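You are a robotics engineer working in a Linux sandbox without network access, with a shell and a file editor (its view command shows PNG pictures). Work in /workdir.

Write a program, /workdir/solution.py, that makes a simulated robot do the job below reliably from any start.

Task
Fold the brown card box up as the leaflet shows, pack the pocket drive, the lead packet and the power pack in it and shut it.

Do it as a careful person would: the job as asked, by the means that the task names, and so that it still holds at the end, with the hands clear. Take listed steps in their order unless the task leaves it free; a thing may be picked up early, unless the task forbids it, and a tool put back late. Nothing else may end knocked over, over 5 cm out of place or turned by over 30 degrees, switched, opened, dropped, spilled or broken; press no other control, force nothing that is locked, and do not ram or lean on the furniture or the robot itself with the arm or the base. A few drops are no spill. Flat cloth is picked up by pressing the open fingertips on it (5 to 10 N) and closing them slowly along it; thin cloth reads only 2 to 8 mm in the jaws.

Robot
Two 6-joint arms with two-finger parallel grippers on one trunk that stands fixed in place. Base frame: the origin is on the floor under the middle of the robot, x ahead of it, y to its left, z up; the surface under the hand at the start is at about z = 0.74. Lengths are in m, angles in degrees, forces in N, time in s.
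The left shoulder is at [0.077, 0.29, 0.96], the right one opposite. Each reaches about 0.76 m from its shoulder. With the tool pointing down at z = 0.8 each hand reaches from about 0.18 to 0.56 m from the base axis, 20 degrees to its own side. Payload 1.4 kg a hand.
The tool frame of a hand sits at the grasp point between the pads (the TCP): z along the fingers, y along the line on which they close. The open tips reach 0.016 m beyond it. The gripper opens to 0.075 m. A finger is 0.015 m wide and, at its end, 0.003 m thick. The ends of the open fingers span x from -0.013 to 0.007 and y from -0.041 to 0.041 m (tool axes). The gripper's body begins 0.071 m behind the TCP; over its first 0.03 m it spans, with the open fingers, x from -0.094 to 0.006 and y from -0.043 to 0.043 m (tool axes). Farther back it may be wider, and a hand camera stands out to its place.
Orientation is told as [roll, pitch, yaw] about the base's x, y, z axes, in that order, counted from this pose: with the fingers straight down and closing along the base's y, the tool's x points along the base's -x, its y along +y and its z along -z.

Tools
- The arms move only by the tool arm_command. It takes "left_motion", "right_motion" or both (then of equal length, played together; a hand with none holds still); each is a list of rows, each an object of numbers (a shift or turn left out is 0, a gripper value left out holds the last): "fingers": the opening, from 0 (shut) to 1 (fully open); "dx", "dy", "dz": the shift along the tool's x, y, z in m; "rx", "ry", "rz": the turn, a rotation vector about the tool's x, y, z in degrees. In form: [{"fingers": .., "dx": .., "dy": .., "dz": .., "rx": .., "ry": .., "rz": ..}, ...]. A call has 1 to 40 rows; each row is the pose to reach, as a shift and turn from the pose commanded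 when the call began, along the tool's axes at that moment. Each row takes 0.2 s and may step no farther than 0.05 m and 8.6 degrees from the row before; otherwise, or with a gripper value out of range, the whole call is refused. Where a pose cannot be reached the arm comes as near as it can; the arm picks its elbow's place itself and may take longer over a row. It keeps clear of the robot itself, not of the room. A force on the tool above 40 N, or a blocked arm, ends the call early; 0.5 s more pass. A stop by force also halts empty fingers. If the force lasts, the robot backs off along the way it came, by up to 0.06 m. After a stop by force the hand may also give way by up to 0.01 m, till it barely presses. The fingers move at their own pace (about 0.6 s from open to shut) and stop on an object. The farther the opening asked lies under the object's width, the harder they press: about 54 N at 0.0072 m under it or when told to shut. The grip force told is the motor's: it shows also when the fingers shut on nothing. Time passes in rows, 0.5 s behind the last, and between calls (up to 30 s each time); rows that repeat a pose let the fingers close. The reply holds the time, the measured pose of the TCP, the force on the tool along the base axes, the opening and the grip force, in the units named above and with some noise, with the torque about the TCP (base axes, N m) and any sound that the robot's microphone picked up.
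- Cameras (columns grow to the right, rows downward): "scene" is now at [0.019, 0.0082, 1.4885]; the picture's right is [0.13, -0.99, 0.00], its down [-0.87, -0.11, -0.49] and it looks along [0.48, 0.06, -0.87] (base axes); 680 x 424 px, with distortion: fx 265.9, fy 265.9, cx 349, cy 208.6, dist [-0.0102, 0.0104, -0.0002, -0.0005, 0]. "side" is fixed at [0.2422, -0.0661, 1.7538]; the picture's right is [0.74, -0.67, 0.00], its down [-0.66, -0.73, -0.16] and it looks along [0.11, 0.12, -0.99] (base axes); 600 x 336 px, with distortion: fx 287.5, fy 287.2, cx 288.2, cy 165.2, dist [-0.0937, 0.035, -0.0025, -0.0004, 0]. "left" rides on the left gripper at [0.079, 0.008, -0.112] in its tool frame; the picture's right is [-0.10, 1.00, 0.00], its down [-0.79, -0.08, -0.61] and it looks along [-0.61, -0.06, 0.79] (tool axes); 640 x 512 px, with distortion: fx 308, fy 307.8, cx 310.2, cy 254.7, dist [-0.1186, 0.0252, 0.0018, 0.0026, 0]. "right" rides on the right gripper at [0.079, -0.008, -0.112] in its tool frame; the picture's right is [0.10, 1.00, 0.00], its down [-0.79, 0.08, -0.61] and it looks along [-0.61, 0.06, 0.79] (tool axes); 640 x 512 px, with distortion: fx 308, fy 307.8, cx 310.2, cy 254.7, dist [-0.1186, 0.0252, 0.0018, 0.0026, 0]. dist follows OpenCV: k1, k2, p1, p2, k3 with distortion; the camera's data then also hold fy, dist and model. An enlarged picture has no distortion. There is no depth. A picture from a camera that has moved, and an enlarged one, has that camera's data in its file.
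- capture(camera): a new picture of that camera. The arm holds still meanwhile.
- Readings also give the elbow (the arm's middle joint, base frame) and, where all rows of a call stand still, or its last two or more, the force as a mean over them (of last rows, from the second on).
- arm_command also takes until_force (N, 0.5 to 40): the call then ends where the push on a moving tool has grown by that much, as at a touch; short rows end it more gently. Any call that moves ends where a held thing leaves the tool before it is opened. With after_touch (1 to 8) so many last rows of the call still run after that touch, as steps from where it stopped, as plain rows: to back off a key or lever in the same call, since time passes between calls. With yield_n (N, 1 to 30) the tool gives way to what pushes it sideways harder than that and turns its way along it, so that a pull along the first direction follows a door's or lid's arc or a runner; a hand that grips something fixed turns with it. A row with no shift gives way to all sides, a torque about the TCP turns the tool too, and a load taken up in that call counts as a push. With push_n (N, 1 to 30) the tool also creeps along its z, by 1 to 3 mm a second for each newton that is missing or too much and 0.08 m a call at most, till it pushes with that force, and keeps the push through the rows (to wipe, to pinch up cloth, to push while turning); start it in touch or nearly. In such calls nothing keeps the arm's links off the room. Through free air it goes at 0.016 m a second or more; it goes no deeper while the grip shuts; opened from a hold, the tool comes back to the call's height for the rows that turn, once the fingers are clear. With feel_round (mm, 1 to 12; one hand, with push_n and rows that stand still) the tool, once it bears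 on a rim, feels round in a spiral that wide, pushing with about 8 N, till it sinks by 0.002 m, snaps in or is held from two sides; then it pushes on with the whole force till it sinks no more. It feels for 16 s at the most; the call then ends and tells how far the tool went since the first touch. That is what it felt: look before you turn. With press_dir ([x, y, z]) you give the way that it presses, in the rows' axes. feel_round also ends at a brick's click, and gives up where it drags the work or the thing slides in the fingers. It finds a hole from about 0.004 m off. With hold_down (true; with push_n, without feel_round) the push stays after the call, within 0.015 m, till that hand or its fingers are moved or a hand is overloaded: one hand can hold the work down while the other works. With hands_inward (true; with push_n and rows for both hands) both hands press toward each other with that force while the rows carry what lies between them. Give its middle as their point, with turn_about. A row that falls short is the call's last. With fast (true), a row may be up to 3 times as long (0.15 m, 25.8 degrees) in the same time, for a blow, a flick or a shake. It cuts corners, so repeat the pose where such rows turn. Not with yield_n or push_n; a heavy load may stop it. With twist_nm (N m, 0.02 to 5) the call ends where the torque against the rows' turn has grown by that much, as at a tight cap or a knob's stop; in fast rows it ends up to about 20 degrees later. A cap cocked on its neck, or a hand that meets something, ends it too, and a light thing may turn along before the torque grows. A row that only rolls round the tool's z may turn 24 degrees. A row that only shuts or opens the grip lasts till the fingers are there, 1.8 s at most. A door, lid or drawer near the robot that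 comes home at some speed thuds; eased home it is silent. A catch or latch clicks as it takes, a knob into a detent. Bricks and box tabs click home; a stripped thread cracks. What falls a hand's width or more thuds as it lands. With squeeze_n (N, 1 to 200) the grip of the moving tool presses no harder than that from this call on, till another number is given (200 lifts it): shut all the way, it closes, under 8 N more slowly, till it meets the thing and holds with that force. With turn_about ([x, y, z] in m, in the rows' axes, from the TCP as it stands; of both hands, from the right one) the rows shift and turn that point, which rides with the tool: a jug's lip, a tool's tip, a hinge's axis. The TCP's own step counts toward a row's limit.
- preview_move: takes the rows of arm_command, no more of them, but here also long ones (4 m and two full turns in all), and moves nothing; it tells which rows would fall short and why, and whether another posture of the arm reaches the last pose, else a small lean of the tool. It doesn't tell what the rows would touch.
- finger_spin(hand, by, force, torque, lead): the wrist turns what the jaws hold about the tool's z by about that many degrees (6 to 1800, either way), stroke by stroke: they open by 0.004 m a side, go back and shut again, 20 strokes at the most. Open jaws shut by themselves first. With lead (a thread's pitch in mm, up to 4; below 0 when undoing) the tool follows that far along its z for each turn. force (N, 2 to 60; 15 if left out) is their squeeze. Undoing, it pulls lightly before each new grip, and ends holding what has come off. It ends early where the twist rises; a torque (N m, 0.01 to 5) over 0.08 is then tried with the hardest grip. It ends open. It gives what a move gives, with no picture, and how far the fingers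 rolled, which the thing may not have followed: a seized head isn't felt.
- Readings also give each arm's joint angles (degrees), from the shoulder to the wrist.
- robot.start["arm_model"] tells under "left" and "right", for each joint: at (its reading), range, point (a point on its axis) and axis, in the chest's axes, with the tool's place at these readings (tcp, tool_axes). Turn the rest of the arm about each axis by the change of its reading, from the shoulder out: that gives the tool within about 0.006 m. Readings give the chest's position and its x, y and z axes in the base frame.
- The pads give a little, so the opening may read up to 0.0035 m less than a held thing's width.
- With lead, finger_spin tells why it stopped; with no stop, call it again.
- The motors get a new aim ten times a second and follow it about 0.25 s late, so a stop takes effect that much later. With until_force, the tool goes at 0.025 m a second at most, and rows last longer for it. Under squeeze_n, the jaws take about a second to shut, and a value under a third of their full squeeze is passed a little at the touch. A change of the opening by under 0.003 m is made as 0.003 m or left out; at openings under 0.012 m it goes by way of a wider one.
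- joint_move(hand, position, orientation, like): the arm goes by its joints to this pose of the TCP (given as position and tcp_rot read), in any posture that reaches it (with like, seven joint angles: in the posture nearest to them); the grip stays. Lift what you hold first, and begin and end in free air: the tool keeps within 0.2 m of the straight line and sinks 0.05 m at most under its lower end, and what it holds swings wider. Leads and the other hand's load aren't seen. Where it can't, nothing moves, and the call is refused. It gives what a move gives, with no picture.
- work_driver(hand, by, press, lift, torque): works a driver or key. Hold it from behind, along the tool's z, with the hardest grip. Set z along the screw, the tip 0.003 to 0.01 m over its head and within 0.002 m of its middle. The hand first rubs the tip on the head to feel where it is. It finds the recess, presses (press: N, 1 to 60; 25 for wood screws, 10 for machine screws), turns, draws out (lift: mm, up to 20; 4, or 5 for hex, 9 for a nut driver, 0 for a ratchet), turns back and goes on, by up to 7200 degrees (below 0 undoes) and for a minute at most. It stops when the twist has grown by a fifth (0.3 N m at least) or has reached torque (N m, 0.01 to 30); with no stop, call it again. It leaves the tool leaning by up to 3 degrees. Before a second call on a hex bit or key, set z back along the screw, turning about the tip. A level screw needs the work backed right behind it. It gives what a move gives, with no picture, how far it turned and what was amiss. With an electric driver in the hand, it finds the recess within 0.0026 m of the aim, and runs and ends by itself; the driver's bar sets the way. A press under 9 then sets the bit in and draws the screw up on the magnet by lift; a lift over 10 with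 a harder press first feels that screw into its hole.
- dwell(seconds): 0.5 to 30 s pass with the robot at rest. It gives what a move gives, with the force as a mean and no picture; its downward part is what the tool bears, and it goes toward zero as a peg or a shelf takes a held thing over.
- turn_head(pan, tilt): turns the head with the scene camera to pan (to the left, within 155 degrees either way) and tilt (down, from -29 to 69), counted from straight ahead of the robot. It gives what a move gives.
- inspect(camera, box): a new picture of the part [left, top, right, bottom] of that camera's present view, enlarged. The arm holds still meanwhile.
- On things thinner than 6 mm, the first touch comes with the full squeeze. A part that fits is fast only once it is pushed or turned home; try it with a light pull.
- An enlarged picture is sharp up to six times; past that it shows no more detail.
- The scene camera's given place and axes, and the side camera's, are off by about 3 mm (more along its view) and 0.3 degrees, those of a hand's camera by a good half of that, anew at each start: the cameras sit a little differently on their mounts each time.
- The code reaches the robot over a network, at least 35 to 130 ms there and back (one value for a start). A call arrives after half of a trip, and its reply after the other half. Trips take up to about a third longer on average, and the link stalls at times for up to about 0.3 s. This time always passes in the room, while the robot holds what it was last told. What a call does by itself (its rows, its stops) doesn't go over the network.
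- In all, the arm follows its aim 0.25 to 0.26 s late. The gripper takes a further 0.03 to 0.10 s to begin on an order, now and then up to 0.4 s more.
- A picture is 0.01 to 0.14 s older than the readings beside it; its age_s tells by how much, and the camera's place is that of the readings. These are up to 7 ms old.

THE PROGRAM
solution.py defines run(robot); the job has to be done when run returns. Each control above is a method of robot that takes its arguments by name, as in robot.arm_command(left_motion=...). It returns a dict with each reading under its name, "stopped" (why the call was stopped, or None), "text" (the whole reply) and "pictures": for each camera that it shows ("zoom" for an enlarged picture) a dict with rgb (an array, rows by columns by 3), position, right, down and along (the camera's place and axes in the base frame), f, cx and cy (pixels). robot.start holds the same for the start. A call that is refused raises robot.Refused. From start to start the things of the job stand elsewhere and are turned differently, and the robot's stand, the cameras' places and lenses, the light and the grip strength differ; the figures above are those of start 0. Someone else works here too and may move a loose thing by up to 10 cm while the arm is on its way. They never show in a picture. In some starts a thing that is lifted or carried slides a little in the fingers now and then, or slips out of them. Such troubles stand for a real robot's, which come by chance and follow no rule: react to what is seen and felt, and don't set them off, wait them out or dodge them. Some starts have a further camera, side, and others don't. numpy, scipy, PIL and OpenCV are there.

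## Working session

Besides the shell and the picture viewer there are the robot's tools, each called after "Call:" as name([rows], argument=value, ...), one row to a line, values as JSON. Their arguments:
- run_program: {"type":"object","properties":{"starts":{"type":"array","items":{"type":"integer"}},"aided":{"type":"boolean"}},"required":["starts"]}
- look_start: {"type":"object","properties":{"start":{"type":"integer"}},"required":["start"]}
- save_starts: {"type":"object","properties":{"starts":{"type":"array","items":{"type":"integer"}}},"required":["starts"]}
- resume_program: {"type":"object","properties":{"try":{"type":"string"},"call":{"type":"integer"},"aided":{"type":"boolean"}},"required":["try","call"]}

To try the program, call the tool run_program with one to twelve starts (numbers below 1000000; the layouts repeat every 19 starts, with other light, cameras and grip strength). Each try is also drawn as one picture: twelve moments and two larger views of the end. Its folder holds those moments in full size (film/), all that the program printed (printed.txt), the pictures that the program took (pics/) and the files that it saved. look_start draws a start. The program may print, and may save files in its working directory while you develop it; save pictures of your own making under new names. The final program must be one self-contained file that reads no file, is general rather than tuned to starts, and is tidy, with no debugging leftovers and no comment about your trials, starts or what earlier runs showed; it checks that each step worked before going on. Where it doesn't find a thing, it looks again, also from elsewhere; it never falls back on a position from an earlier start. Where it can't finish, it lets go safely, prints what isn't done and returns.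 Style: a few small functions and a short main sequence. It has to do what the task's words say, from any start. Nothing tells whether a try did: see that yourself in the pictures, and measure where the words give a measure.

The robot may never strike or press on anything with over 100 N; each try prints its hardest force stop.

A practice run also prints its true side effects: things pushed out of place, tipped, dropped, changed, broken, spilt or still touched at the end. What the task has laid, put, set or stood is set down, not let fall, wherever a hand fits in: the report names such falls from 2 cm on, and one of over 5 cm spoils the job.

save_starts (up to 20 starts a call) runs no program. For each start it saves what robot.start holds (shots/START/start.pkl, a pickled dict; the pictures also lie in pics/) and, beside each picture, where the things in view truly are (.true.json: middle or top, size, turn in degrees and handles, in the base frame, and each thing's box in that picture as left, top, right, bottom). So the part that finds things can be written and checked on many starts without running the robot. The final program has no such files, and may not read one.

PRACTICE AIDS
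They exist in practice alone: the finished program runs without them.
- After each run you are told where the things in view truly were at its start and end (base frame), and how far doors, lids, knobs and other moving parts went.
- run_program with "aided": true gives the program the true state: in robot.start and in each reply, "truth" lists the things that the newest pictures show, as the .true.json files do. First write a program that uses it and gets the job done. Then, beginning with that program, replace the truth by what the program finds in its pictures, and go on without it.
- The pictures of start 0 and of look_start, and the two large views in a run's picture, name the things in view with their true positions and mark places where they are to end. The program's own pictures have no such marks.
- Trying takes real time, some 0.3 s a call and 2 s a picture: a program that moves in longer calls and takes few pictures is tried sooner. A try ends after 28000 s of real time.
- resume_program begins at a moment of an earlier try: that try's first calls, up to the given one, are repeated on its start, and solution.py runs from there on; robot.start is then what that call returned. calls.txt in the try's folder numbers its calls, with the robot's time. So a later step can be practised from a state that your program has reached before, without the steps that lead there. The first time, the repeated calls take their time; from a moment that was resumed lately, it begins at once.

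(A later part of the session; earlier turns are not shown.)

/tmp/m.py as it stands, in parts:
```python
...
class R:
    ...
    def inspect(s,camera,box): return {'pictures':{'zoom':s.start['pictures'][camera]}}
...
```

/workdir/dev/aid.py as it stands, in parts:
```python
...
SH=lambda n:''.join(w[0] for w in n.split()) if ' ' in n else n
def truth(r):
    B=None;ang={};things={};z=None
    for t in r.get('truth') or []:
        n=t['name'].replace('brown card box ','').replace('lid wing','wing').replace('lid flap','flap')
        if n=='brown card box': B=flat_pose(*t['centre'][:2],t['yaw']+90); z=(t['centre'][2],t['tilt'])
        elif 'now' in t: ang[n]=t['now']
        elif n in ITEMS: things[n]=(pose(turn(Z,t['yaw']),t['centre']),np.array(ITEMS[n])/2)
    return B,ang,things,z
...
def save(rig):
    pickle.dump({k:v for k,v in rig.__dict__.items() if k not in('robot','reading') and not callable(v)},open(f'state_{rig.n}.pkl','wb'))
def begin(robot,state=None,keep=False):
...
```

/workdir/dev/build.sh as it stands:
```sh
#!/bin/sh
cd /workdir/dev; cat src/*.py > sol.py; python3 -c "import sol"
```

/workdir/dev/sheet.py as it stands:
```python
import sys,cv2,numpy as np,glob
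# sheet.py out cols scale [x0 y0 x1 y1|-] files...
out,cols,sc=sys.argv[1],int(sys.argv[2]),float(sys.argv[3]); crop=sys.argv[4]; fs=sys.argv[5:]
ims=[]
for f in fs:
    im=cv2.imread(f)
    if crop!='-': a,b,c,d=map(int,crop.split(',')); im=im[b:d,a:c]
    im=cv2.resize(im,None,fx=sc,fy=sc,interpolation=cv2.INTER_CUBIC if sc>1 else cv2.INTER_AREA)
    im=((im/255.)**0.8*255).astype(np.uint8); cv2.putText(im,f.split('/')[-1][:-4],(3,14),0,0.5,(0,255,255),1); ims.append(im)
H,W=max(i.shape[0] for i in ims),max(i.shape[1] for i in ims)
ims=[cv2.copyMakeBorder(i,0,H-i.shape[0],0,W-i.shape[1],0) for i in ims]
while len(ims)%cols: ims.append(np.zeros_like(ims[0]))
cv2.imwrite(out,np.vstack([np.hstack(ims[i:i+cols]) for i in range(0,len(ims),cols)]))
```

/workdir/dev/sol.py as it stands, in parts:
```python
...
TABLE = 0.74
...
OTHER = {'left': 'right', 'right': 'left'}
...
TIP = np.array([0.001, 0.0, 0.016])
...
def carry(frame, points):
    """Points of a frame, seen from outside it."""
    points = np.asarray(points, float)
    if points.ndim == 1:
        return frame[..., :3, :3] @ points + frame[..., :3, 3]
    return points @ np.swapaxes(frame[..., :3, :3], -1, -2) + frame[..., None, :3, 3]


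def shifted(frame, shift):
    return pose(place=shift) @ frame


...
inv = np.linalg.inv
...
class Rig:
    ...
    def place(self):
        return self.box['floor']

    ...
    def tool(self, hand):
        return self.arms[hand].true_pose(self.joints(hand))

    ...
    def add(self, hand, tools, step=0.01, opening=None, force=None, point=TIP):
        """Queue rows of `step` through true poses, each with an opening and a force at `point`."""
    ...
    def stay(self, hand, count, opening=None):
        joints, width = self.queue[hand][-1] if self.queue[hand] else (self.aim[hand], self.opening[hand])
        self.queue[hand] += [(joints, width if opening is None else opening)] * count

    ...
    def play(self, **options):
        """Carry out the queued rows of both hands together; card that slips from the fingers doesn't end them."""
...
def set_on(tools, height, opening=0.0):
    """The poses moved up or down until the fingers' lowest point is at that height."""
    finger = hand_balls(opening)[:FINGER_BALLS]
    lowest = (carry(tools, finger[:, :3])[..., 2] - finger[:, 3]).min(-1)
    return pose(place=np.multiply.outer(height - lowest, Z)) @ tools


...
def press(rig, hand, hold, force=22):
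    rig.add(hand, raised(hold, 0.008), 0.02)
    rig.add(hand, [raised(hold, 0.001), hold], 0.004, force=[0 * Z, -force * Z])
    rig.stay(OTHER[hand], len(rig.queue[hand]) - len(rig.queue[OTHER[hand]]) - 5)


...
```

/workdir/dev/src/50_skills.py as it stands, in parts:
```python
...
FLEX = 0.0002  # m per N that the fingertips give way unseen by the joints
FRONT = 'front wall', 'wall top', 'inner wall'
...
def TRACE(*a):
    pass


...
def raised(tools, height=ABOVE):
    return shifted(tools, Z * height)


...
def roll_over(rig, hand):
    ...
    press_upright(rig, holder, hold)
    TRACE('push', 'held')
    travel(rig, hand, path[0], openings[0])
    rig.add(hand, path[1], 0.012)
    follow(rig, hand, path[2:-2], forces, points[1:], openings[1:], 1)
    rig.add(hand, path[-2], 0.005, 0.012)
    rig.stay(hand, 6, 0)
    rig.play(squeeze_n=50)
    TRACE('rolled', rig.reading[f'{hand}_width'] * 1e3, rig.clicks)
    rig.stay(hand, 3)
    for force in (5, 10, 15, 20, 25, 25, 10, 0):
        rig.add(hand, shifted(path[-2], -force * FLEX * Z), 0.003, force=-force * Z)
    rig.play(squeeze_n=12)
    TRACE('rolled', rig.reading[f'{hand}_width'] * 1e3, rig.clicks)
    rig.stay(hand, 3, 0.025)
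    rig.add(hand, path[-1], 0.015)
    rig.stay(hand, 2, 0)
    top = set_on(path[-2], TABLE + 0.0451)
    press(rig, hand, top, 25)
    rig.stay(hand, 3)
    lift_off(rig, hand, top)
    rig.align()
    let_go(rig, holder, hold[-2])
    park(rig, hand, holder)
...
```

Call:
resume_program(try="046_start3", call=170, aided=true)

```text
start 3: the program ran to its end; ended at 507 s after 46 calls; force stops 0; side effects: none; picture: runs/047_start3/film.png
truly, at the start (base frame, m): brown card box middle [0.48, -0.101, 0.741], turned -102.0 degrees; pocket drive middle [0.373, -0.311, 0.748], turned -56.0 degrees; brown card box inside top [0.481, -0.101, 0.743], turned -102.0 degrees; lead packet middle [0.541, -0.316, 0.751], turned -178.0 degrees; power pack middle [0.539, 0.113, 0.753], turned -101.0 degrees; brown card box inner wall middle [0.338, -0.07, 0.741], turned to 0.0 degrees (shut 90.0, open 0.0); brown card box right front ear middle [0.359, -0.195, 0.741], turned to -0.0 degrees (shut 90.0, open 0.0); brown card box wall top middle [0.362, -0.075, 0.741], turned to -0.0 degrees (shut 90.0, open 0.0); brown card box front wall middle [0.386, -0.08, 0.741], turned to -0.0 degrees (shut 90.0, open 0.0); brown card box left front ear middle [0.409, 0.035, 0.741], turned to -0.0 degrees (shut 90.0, open 0.0); brown card box right side middle [0.455, -0.216, 0.741], turned to 0.0 degrees (shut 90.0, open 0.0); brown card box left side middle [0.505, 0.015, 0.741], turned to 0.0 degrees (shut 90.0, open 0.0); blue usb plug middle [0.35, 0.228, 0.744], turned -90.0 degrees; brown card box right back ear middle [0.548, -0.236, 0.741], turned to 0.0 degrees (shut 90.0, open 0.0); red usb plug middle [0.35, 0.27, 0.744], turned -90.0 degrees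; blue usb lead middle [0.505, 0.215, 0.743]
truly, at the end (base frame, m): brown card box middle [0.418, -0.128, 0.742], turned -33.0 degrees; pocket drive middle [0.482, -0.344, 0.748], turned -1.0 degrees; brown card box inside top [0.419, -0.127, 0.743], turned -33.0 degrees; lead packet middle [0.603, -0.341, 0.751], turned 180.0 degrees; power pack middle [0.339, 0.145, 0.753], turned -180.0 degrees; brown card box wall top middle [0.379, -0.187, 0.785], turned to 87.8 degrees (shut 90.0, open 0.0); brown card box front wall middle [0.377, -0.19, 0.763], turned to 89.3 degrees (shut 90.0, open 0.0); brown card box inner wall middle [0.381, -0.184, 0.764], turned to 91.3 degrees (shut 90.0, open 0.0); red usb plug middle [0.35, 0.27, 0.744], turned -90.0 degrees; brown card box left front ear middle [0.321, -0.149, 0.763], turned to 89.5 degrees (shut 90.0, open 0.0); blue usb plug middle [0.35, 0.228, 0.744], turned -90.0 degrees; brown card box right front ear middle [0.438, -0.226, 0.763], turned to 89.5 degrees (shut 90.0, open 0.0); usb hub middle [0.423, 0.4, 0.764], turned -90.0 degrees; brown card box left side middle [0.338, -0.075, 0.763], turned to 89.6 degrees (shut 90.0, open 0.0); brown card box right side middle [0.499, -0.181, 0.763], turned to 89.0 degrees (shut 90.0, open 0.0); red usb lead middle [0.505, 0.257, 0.743]
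truly, parts that move: brown card box inner wall turns from 90 (shut) to 0 (open) degrees: 0 at the start, 0 to 109.1 on the way, 91.3 at the end; brown card box right front ear turns from 90 (shut) to 0 (open) degrees: -0 at the start, -27.9 to 133.8 on the way, 89.5 at the end; brown card box wall top turns from 90 (shut) to 0 (open) degrees: -0 at the start, -0 to 98 on the way, 87.8 at the end; brown card box front wall turns from 90 (shut) to 0 (open) degrees: -0 at the start, -0 to 89.9 on the way, 89.3 at the end; brown card box left front ear turns from 90 (shut) to 0 (open) degrees: -0 at the start, -0 to 155.4 on the way, 89.5 at the end; brown card box right side turns from 90 (shut) to 0 (open) degrees: 0 at the start, 0 to 146.1 on the way, 89 at the end; brown card box left side turns from 90 (shut) to 0 (open) degrees: 0 at the start, -8 to 92.2 on the way, 89.6 at the end; brown card box right back ear turns from 90 (shut) to 0 (open) degrees: 0 at the start, -27.9 to 153.5 on the way, 85.7 at the end
  plan r fw 0 up -22,0 cam 0,100 tip -144,0,44 | False
  plan l lbe 22 up 0,52 cam 0,85 tip 71,81,32 | False
   push held
174 push: TRUE fw=10 lbe=90 lfe=88 ls=92 rbe=86 rfe=74 rs=79 wt=40 box [-2.2  2.1] -0
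   push 0 [-2.3  1.6 -0.9] [2. 0. 1.] 13.7
177 push: TRUE fw=13 iw=4 lbe=90 lfe=88 ls=92 rbe=86 rfe=74 wt=55 box [-2.2  2.1] -0
   push 1 [-1.7  0.4  0.1] [ 2.7  0.3 -0.2] 13.7
180 push: TRUE fw=41 iw=5 lbe=90 lfe=88 ls=92 rbe=86 rfe=74 wt=63 box [-2.2  2.1] -0
   push 2 [2.9 0.1 1.4] [ 2.7  0.2 -1.6] 13.7
183 push: TRUE fw=53 iw=7 lbe=90 lfe=88 ls=92 rbe=86 rfe=78 wt=70 box [-2.2  2.1] -0
   push 3 [-3.  -0.1 -1.3] [ 2.7  0.3 -2.6] 39.2
186 push: TRUE fw=74 iw=8 lbe=90 lfe=89 ls=92 rfe=91 rs=77 wt=71 box [-2.2  2.1] -0
   push 4 [ 0.8 -0.6  0.8] [ 0.9  0.1 -4.7] 45.4
189 push: TRUE fw=87 iw=9 lbe=90 lfe=90 ls=92 rfe=109 rs=83 wt=76 box [-2.2  2.1] -0
   push 5 [ 2.3 -0.6  0.2] [-0.1  0.  -5.2] 42.8
192 push: TRUE fw=88 iw=17 lbe=90 lfe=90 ls=92 rfe=107 rs=88 wt=79 box [-2.2  2.1] -0
   push 6 [ 2.7 -0.2  0.5] [-0.2  0.1 -5.9] 40.0
195 push: TRUE fw=89 iw=22 lbe=90 lfe=90 ls=92 rfe=91 rs=89 wt=92 box [-2.2  2.1] -0
   push 7 [ 0.3  0.  -1. ] [ 0.6  0.3 -4.4] 37.4
198 push: TRUE fw=89 iw=29 lbe=90 lfe=90 ls=92 rfe=90 rs=90 wt=98 box [-2.2  2.1] -0
   push 8 [-0.4 -0.9 -1.1] [ 0.9  0.4 -3.5] 35.3
201 push: TRUE fw=89 iw=43 lbe=90 lfe=90 ls=92 rfe=90 rs=90 wt=98 box [-2.2  2.1] -0
stop stopped in row 1 (right hand): the held thing left the tool; the commanded pose is now the measured one [[-0.4, 0.7, 3.0], [0.1, -0.3, 0.5]]
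   push 8 [-0.3 -0.9  0.5] [ 0.8  0.3 -4.1] 35.3
205 push: TRUE fw=89 iw=43 lbe=90 lfe=90 ls=92 rfe=90 rs=90 wt=98 box [-2.2  2.1] -0
rolled 8.6 0
208 rolled: TRUE fw=90 iw=109 lbe=91 lfe=90 ls=92 rfe=90 rs=88 wt=71 box [0.  2.4] 1
    209 heard: click, click
rolled 9.4 1
211 rolled: TRUE fw=90 iw=100 lbe=91 lfe=90 ls=92 rfe=90 rs=89 wt=80 box [0.  2.4] -0
216 SEEN 0.83 fw=87 iw=96 lbe=91 lfe=90 ls=91 rbe=85 rfe=96 rs=89 rw=3 wt=86 at [ 422.9 -128.7] 56.5 TRUE iw=91 rfe=90
```

```bash
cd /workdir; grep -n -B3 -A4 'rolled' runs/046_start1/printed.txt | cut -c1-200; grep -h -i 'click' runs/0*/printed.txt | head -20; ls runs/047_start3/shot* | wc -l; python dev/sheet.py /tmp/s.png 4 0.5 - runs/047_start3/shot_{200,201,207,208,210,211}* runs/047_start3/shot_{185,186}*
```

```text
55-161 STEP inner wall roll_front 0 t=426
56-  plan r fw 21 up -13,0 cam 0,100 tip -145,0,44 | False
57-  plan l lbe 26 up 0,38 cam 0,93 tip 71,80,31 | False
58:rolled 8.6 0
59:rolled 8.6 0
60-180 SEEN 0.72 fw=88 iw=96 lbe=92 lfe=89 ls=91 rbe=88 rfe=91 rs=88 rw=3 wt=86 at [364.2 -15.5] 52.9 TRUE wt=77 iw=101
61-180 STEP back wall crease_back 0 t=471
62-bring 1 [280.  -59.5] 20.0
63-  plan l ls 1 up 0,-2 cam -99,14 tip 21,101,21 | False
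    185 heard: click, click
    198 heard: click, click
    166 heard: click, click
    209 heard: click, click
26
```

View /tmp/s.png

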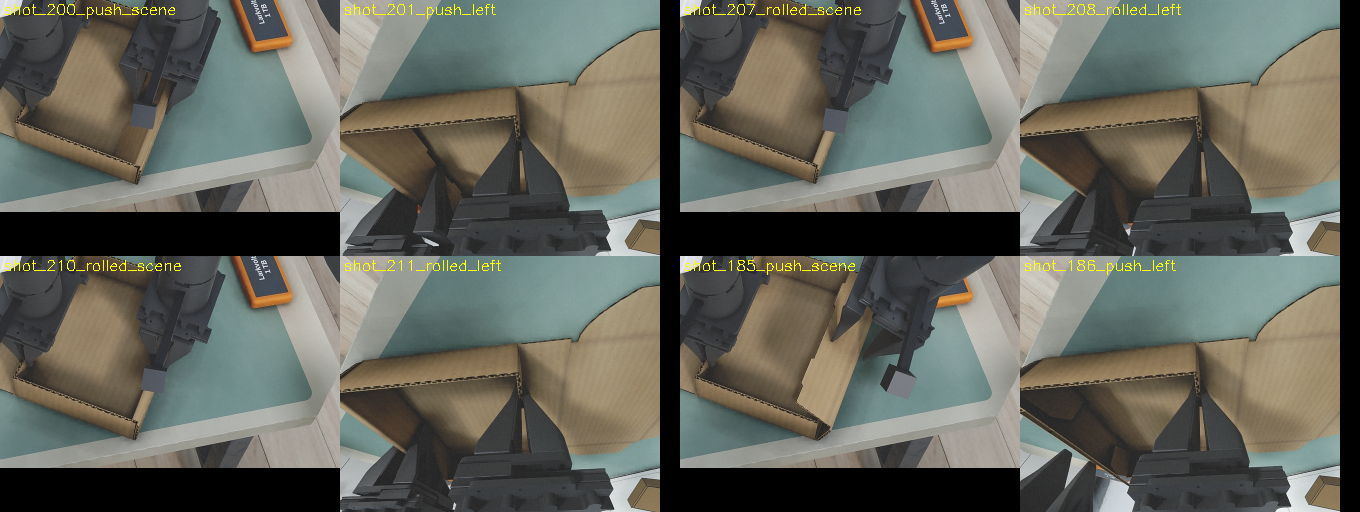

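```bash
cd /workdir && python - <<'E'
import re
p='dev/src/50_skills.py'; s=open(p).read()
s=s.replace("""    TRACE('rolled', rig.reading[f'{hand}_width'] * 1e3, rig.clicks)
    rig.stay(hand, 3)
    for force""","""    TRACE('rolled', rig.reading[f'{hand}_width'] * 1e3, rig.clicks)
    latch(rig, hand, path, hold)


def latch(rig, hand, path, hold):
    holder = OTHER[hand]
    rig.stay(hand, 3)
    for force""")
open(p,'w').write(s)
E
sh dev/build.sh
cat >> dev/aid.py <<'E'
def wall(rig,tag,hand='right'):
    r=rig.robot.inspect(camera='scene',box=[280,120,520,270]); rig.n+=1
    cv2.imwrite(f'shot_{rig.n:03d}_{tag}.png',r['pictures']['zoom']['rgb'][:,:,::-1])
    B,a,_,z=truth(r); L=inv(rig.place)@rig.tool(hand); D=inv(rig.place)@B if B is not None else np.eye(4)
    print(rig.n,tag,' '.join(f'{SH(k)}={a.get(k,np.nan):.1f}' for k in FRONT),f"w={rig.reading[hand+'_width']*1e3:.1f}",'tip',carry(L,TIP)*1e3,'up',-L[:2,2]*57.3,'box',D[:2,3]*1e3,z and z[1],'clicks',rig.clicks)
E
cat > solution.py <<'E'
import os; os.environ['OMP_NUM_THREADS']='1'
import sys; sys.path.insert(0,'/workdir/dev')
from aid import *
import aid
def latch(rig,hand,path,hold):
    rig.path,rig.hold=path,hold; save(rig); print('saved',rig.n)
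    wall(rig,'squeezed')
    home=path[-2]
    for squeeze,up in ((12,0),(12,0.005),(25,0.005),(8,0.005)):
        if up:
            rig.add(hand,home,0.005); rig.stay(hand,3,0.015); rig.add(hand,raised(home,up),0.005); rig.play(); wall(rig,'open')
        rig.stay(hand,6,0); rig.play(squeeze_n=squeeze); wall(rig,f'sq{squeeze}')
        for force in (5,10,15,20,25,30,30):
            rig.add(hand, shifted(home, -force * FLEX * Z), 0.003, force=-force * Z)
        rig.play(); wall(rig,'down')
sol.latch=latch
def run(robot):
    rig=begin(robot,'/workdir/runs/046_start1/state_161.pkl',keep=True)
    roll_over(rig,'right')
E
```

```text
(no output)
```

Call:
resume_program(try="046_start1", call=161, aided=true)

```text
start 1: the program ran to its end; ended at 483 s after 36 calls; force stops 0; side effects: kit box is still touched; kit box front is still touched; kit box inner is still touched; kit box left back ear is still touched; picture: runs/048_start1/film.png
truly, at the start (base frame, m): brown card box middle [0.32, 0.042, 0.741], turned -101.0 degrees; pocket drive middle [0.287, -0.222, 0.748], turned -3.0 degrees; brown card box inside top [0.322, 0.042, 0.743], turned -101.0 degrees; lead packet middle [0.518, -0.22, 0.751], turned -65.0 degrees; power pack middle [0.487, 0.214, 0.753], turned -108.0 degrees; brown card box left side middle [0.342, 0.158, 0.741], turned to 0.0 degrees (shut 90.0, open 0.0); brown card box left front ear middle [0.246, 0.176, 0.741], turned to -0.0 degrees (shut 90.0, open 0.0); brown card box front wall middle [0.226, 0.06, 0.741], turned to -0.0 degrees (shut 90.0, open 0.0); brown card box left back ear middle [0.436, 0.14, 0.741], turned to 0.0 degrees (shut 90.0, open 0.0); brown card box right back ear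 middle [0.392, -0.091, 0.741], turned to 0.0 degrees (shut 90.0, open 0.0); brown card box wall top middle [0.202, 0.064, 0.741], turned to -0.0 degrees (shut 90.0, open 0.0); brown card box back wall middle [0.415, 0.024, 0.741], turned to -0.0 degrees (shut 90.0, open 0.0); brown card box right side middle [0.299, -0.074, 0.741], turned to 0.0 degrees (shut 90.0, open 0.0); brown card box inner wall middle [0.178, 0.069, 0.741], turned to 0.0 degrees (shut 90.0, open 0.0); brown card box right lid wing middle [0.486, -0.099, 0.741], turned to 0.0 degrees (shut 90.0, open 0.0); brown card box right front ear middle [0.203, -0.056, 0.741], turned to -0.0 degrees (shut 90.0, open 0.0)
truly, at the end (base frame, m): brown card box middle [0.366, -0.016, 0.741], turned -38.0 degrees; pocket drive middle [0.439, -0.245, 0.748], turned 0.0 degrees; brown card box inside top [0.367, -0.014, 0.743], turned -38.0 degrees; lead packet middle [0.56, -0.243, 0.751], turned 0.0 degrees; power pack middle [0.283, 0.247, 0.753], turned -178.0 degrees; brown card box front wall middle [0.321, -0.074, 0.763], turned to 89.6 degrees (shut 90.0, open 0.0); brown card box inner wall middle [0.325, -0.069, 0.764], turned to 99.0 degrees (shut 90.0, open 0.0); brown card box left back ear middle [0.353, 0.084, 0.762], turned to 90.7 degrees (shut 90.0, open 0.0); brown card box wall top middle [0.323, -0.072, 0.785], turned to 81.4 degrees (shut 90.0, open 0.0); brown card box right front ear middle [0.378, -0.115, 0.764], turned to 89.6 degrees (shut 90.0, open 0.0); brown card box left front ear middle [0.268, -0.03, 0.762], turned to 89.6 degrees (shut 90.0, open 0.0); brown card box back wall middle [0.425, 0.06, 0.741], turned to 0.0 degrees (shut 90.0, open 0.0); brown card box left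 side middle [0.29, 0.043, 0.763], turned to 91.8 degrees (shut 90.0, open 0.0); brown card box right side middle [0.443, -0.075, 0.763], turned to 88.6 degrees (shut 90.0, open 0.0); brown card box left lid wing middle [0.397, 0.2, 0.742], turned to 0.0 degrees (shut 90.0, open 0.0); brown card box lid middle [0.48, 0.131, 0.742], turned to -0.0 degrees (shut 90.0, open 0.0)
truly, parts that move: brown card box left side turns from 90 (shut) to 0 (open) degrees: 0 at the start, -7.8 to 91.9 on the way, 91.8 at the end; brown card box left front ear turns from 90 (shut) to 0 (open) degrees: -0 at the start, -0 to 153.1 on the way, 89.6 at the end; brown card box front wall turns from 90 (shut) to 0 (open) degrees: -0 at the start, -5.9 to 90 on the way, 89.6 at the end; brown card box left back ear turns from 90 (shut) to 0 (open) degrees: 0 at the start, 0 to 161.2 on the way, 90.7 at the end; brown card box right back ear turns from 90 (shut) to 0 (open) degrees: 0 at the start, -27.4 to 156.1 on the way, 85.7 at the end; brown card box wall top turns from 90 (shut) to 0 (open) degrees: -0 at the start, -3 to 98.1 on the way, 81.4 at the end; brown card box back wall turns from 90 (shut) to 0 (open) degrees: -0 at the start, -1 to 10.2 on the way, 0 at the end; brown card box right side turns from 90 (shut) to 0 (open) degrees: 0 at the start, 0 to 145.9 on the way, 88.6 at the end
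  plan r fw 21 up -13,0 cam 0,100 tip -145,0,44 | False
  plan l lbe 26 up 0,38 cam 0,93 tip 71,80,31 | False
rolled 8.5 0
saved 174
175 squeezed fw=90.0 wt=70.2 iw=109.9 w=8.5 tip [-68.8   0.7  10.4] up [-0.1 -0.7] box [ 5.9 -3.9] 0 clicks 0
177 sq12 fw=89.9 wt=70.7 iw=109.4 w=9.0 tip [-68.6   0.6  10.5] up [-0.1 -0.7] box [ 5.9 -3.9] 0 clicks 0
179 down fw=89.7 wt=78.2 iw=102.2 w=9.2 tip [-71.1   0.   -1.6] up [0.1 0.5] box [ 5.9 -3.9] 0 clicks 0
181 open fw=89.5 wt=78.4 iw=100.5 w=15.1 tip [-70.5   0.4  11.3] up [-0.2 -0.1] box [ 5.3 -3.1] 0 clicks 0
183 sq12 fw=89.6 wt=78.7 iw=101.8 w=8.9 tip [-69.3   1.6  11.1] up [-0.5 -0.1] box [ 4.5 -3.8] 0 clicks 0
    184 heard: click, click
185 down fw=89.6 wt=80.5 iw=100.0 w=8.9 tip [-75.5   1.4   1.3] up [ 0.7 -0.3] box [ 4.5 -3.8] 0 clicks 1
187 open fw=89.4 wt=80.6 iw=98.3 w=14.8 tip [-69.5   1.5  10.1] up [ 0.  -0.5] box [ 4.5 -3.8] 0 clicks 1
189 sq25 fw=89.6 wt=81.0 iw=99.6 w=9.0 tip [-69.1   0.8  10.8] up [-0.2 -0.4] box [ 4.5 -3.8] 0 clicks 1
191 down fw=89.6 wt=81.0 iw=99.5 w=8.9 tip [-72.4  -0.5  -1.8] up [0.5 0.4] box [ 3.9 -3. ] 0 clicks 1
193 open fw=89.4 wt=81.1 iw=97.8 w=14.9 tip [-70.4  -0.    9.3] up [-0.1  0. ] box [ 3.9 -3. ] 0 clicks 1
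195 sq8 fw=89.5 wt=81.4 iw=99.1 w=9.2 tip [-69.6  -0.3   9.7] up [-0.4 -0.1] box [ 3.9 -3. ] 0 clicks 1
197 down fw=89.6 wt=81.4 iw=99.0 w=9.4 tip [-72.5  -1.7  -1.5] up [0.4 0.4] box [ 3.9 -3. ] 0 clicks 1
```

```bash
cd /workdir
sed -i 's/f"w={rig.reading\[hand+._width.\]\*1e3:.1f}"/f"w={rig.reading[hand+'"'"'_width'"'"']*1e3:.1f} g={rig.reading[hand+'"'"'_gripper_force'"'"']}"/' dev/aid.py && tail -2 dev/aid.py
cat > solution.py <<'E'
import os; os.environ['OMP_NUM_THREADS']='1'
import sys; sys.path.insert(0,'/workdir/dev')
from aid import *
import aid
def run(robot):
    rig=begin(robot,'/workdir/runs/048_start1/state_174.pkl',keep=True)
    hand='right'; home=rig.path[-2]
    rig.stay(hand,5,0.016); rig.play(squeeze_n=14); wall(rig,'open-loose')
    for k in range(2):
        rig.add(hand,raised(home,0.005),0.005); rig.stay(hand,6,0); rig.play(squeeze_n=14); wall(rig,'sq')
        for force in (5,10,15,20,25,30,32):
            rig.add(hand, shifted(home, -force * FLEX * Z), 0.003, force=-force * Z)
        rig.play(); wall(rig,'down')
        rig.add(hand,home,0.003); rig.stay(hand,4,0.016); rig.play(); wall(rig,'open')
    rig.stay(hand,3,0.025); rig.add(hand,rig.path[-1],0.015); rig.stay(hand,3,0); rig.play(); wall(rig,'clear')
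    for u in (0.004,0.0075,0.011):
        top=shifted(set_on(home,TABLE+0.0451),u*rig.place[:3,0])
        press(rig,hand,top,25); rig.stay(hand,3); rig.queue['left']=[]; rig.play(); wall(rig,f'press{u}')
        rig.add(hand,[top,raised(top,0.01)],0.01); rig.play(); wall(rig,'off')
E
```

```text
    B,a,_,z=truth(r); L=inv(rig.place)@rig.tool(hand); D=inv(rig.place)@B if B is not None else np.eye(4)
    print(rig.n,tag,' '.join(f'{SH(k)}={a.get(k,np.nan):.1f}' for k in FRONT),f"w={rig.reading[hand+'_width']*1e3:.1f} g={rig.reading[hand+'_gripper_force']}",'tip',carry(L,TIP)*1e3,'up',-L[:2,2]*57.3,'box',D[:2,3]*1e3,z and z[1],'clicks',rig.clicks)
```

Call:
resume_program(try="048_start1", call=174, aided=true)

```text
start 1: the program ran to its end; ended at 493 s after 28 calls; force stops 0; side effects: kit box left back ear is still touched; picture: runs/049_start1/film.png
truly, at the start (base frame, m): brown card box middle [0.32, 0.042, 0.741], turned -101.0 degrees; pocket drive middle [0.287, -0.222, 0.748], turned -3.0 degrees; brown card box inside top [0.322, 0.042, 0.743], turned -101.0 degrees; lead packet middle [0.518, -0.22, 0.751], turned -65.0 degrees; power pack middle [0.487, 0.214, 0.753], turned -108.0 degrees; brown card box left side middle [0.342, 0.158, 0.741], turned to 0.0 degrees (shut 90.0, open 0.0); brown card box left front ear middle [0.246, 0.176, 0.741], turned to -0.0 degrees (shut 90.0, open 0.0); brown card box front wall middle [0.226, 0.06, 0.741], turned to -0.0 degrees (shut 90.0, open 0.0); brown card box left back ear middle [0.436, 0.14, 0.741], turned to 0.0 degrees (shut 90.0, open 0.0); brown card box right back ear middle [0.392, -0.091, 0.741], turned to 0.0 degrees (shut 90.0, open 0.0); brown card box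 wall top middle [0.202, 0.064, 0.741], turned to -0.0 degrees (shut 90.0, open 0.0); brown card box back wall middle [0.415, 0.024, 0.741], turned to -0.0 degrees (shut 90.0, open 0.0); brown card box right side middle [0.299, -0.074, 0.741], turned to 0.0 degrees (shut 90.0, open 0.0); brown card box inner wall middle [0.178, 0.069, 0.741], turned to 0.0 degrees (shut 90.0, open 0.0); brown card box right lid wing middle [0.486, -0.099, 0.741], turned to 0.0 degrees (shut 90.0, open 0.0); brown card box right front ear middle [0.203, -0.056, 0.741], turned to -0.0 degrees (shut 90.0, open 0.0)
truly, at the end (base frame, m): brown card box middle [0.365, -0.016, 0.741], turned -38.0 degrees; pocket drive middle [0.439, -0.245, 0.748], turned 0.0 degrees; brown card box inside top [0.367, -0.014, 0.743], turned -38.0 degrees; lead packet middle [0.56, -0.243, 0.751], turned 0.0 degrees; power pack middle [0.283, 0.247, 0.753], turned -178.0 degrees; brown card box left back ear middle [0.353, 0.084, 0.762], turned to 90.4 degrees (shut 90.0, open 0.0); brown card box wall top middle [0.322, -0.072, 0.785], turned to 87.5 degrees (shut 90.0, open 0.0); brown card box inner wall middle [0.324, -0.069, 0.764], turned to 91.5 degrees (shut 90.0, open 0.0); brown card box front wall middle [0.32, -0.074, 0.763], turned to 89.3 degrees (shut 90.0, open 0.0); brown card box back wall middle [0.424, 0.06, 0.741], turned to 0.0 degrees (shut 90.0, open 0.0); brown card box left side middle [0.29, 0.043, 0.763], turned to 91.8 degrees (shut 90.0, open 0.0); brown card box right front ear middle [0.377, -0.115, 0.763], turned to 89.5 degrees (shut 90.0, open 0.0); brown card box left front ear middle [0.268, -0.029, 0.762], turned to 89.6 degrees (shut 90.0, open 0.0); brown card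 box right side middle [0.442, -0.075, 0.763], turned to 89.0 degrees (shut 90.0, open 0.0); brown card box left lid wing middle [0.397, 0.2, 0.742], turned to 0.0 degrees (shut 90.0, open 0.0); brown card box lid middle [0.48, 0.131, 0.742], turned to -0.0 degrees (shut 90.0, open 0.0)
truly, parts that move: brown card box left side turns from 90 (shut) to 0 (open) degrees: 0 at the start, -7.8 to 92.1 on the way, 91.8 at the end; brown card box left front ear turns from 90 (shut) to 0 (open) degrees: -0 at the start, -0 to 153.1 on the way, 89.6 at the end; brown card box front wall turns from 90 (shut) to 0 (open) degrees: -0 at the start, -5.9 to 90 on the way, 89.3 at the end; brown card box left back ear turns from 90 (shut) to 0 (open) degrees: 0 at the start, 0 to 161.2 on the way, 90.4 at the end; brown card box right back ear turns from 90 (shut) to 0 (open) degrees: 0 at the start, -27.4 to 156.1 on the way, 85.7 at the end; brown card box wall top turns from 90 (shut) to 0 (open) degrees: -0 at the start, -3 to 98.1 on the way, 87.5 at the end; brown card box back wall turns from 90 (shut) to 0 (open) degrees: -0 at the start, -1 to 10.2 on the way, 0 at the end; brown card box right side turns from 90 (shut) to 0 (open) degrees: 0 at the start, 0 to 145.9 on the way, 89 at the end
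176 open-loose fw=89.7 wt=70.0 iw=107.8 w=16.6 g=0.1 tip [-68.2   0.7  11. ] up [-0.2 -0.8] box [ 5.9 -3.9] 0 clicks 0
178 sq fw=89.8 wt=69.7 iw=108.5 w=10.0 g=9.5 tip [-68.5   0.   10.5] up [-0.6 -0.2] box [ 4.5 -3.8] 0 clicks 0
180 down fw=89.8 wt=69.6 iw=108.7 w=10.3 g=10.7 tip [-71.4  -1.2  -2.3] up [0.2 0.5] box [ 5.3 -3.1] 0 clicks 0
182 open fw=88.9 wt=69.4 iw=100.5 w=16.4 g=1.2 tip [-67.1   0.2   4.7] up [-0.7 -0.2] box [ 3.9 -3. ] 0 clicks 0
184 sq fw=90.0 wt=69.9 iw=110.1 w=8.9 g=20.8 tip [-69.6   0.4  10.7] up [0.1 0. ] box [ 3.9 -3. ] 1 clicks 0
186 down fw=89.9 wt=72.2 iw=108.0 w=9.0 g=21.8 tip [-74.   -0.6  -2.8] up [0.6 0.4] box [ 3.9 -3. ] 0 clicks 0
188 open fw=89.7 wt=73.0 iw=105.6 w=15.8 g=0.0 tip [-68.4  -0.3   5.6] up [ 0.1 -0. ] box [ 3.9 -3. ] 0 clicks 0
190 clear fw=89.6 wt=74.2 iw=104.5 w=0.0 g=35.3 tip [-71.2  -1.9  76.6] up [0.  0.1] box [ 3.9 -3. ] 0 clicks 0
    191 heard: click, click
192 press0.004 fw=89.6 wt=87.4 iw=91.6 w=0.0 g=35.3 tip [-67.7  -4.1  41.9] up [0.3 1. ] box [ 3.3 -2.2] 0 clicks 1
194 off fw=89.5 wt=87.5 iw=91.5 w=0.0 g=35.0 tip [-67.   -0.9  53.1] up [0.1 0.1] box [ 3.3 -2.2] 0 clicks 1
196 press0.0075 fw=89.4 wt=87.5 iw=91.5 w=0.0 g=35.2 tip [-65.4  -4.2  40.6] up [0.8 1.7] box [ 3.3 -2.2] 0 clicks 1
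198 off fw=89.3 wt=87.5 iw=91.5 w=0.0 g=35.4 tip [-62.8   0.2  53.4] up [-0.   0.2] box [ 3.3 -2.2] 0 clicks 1
200 press0.011 fw=89.4 wt=87.5 iw=91.5 w=0.0 g=35.2 tip [-62.5 -12.9  33.2] up [1.3 4.2] box [ 3.3 -2.2] 0 clicks 1
202 off fw=89.3 wt=87.5 iw=91.5 w=0.0 g=34.7 tip [-58.   -0.4  54.2] up [0.3 0.1] box [ 3.3 -2.2] 0 clicks 1
```

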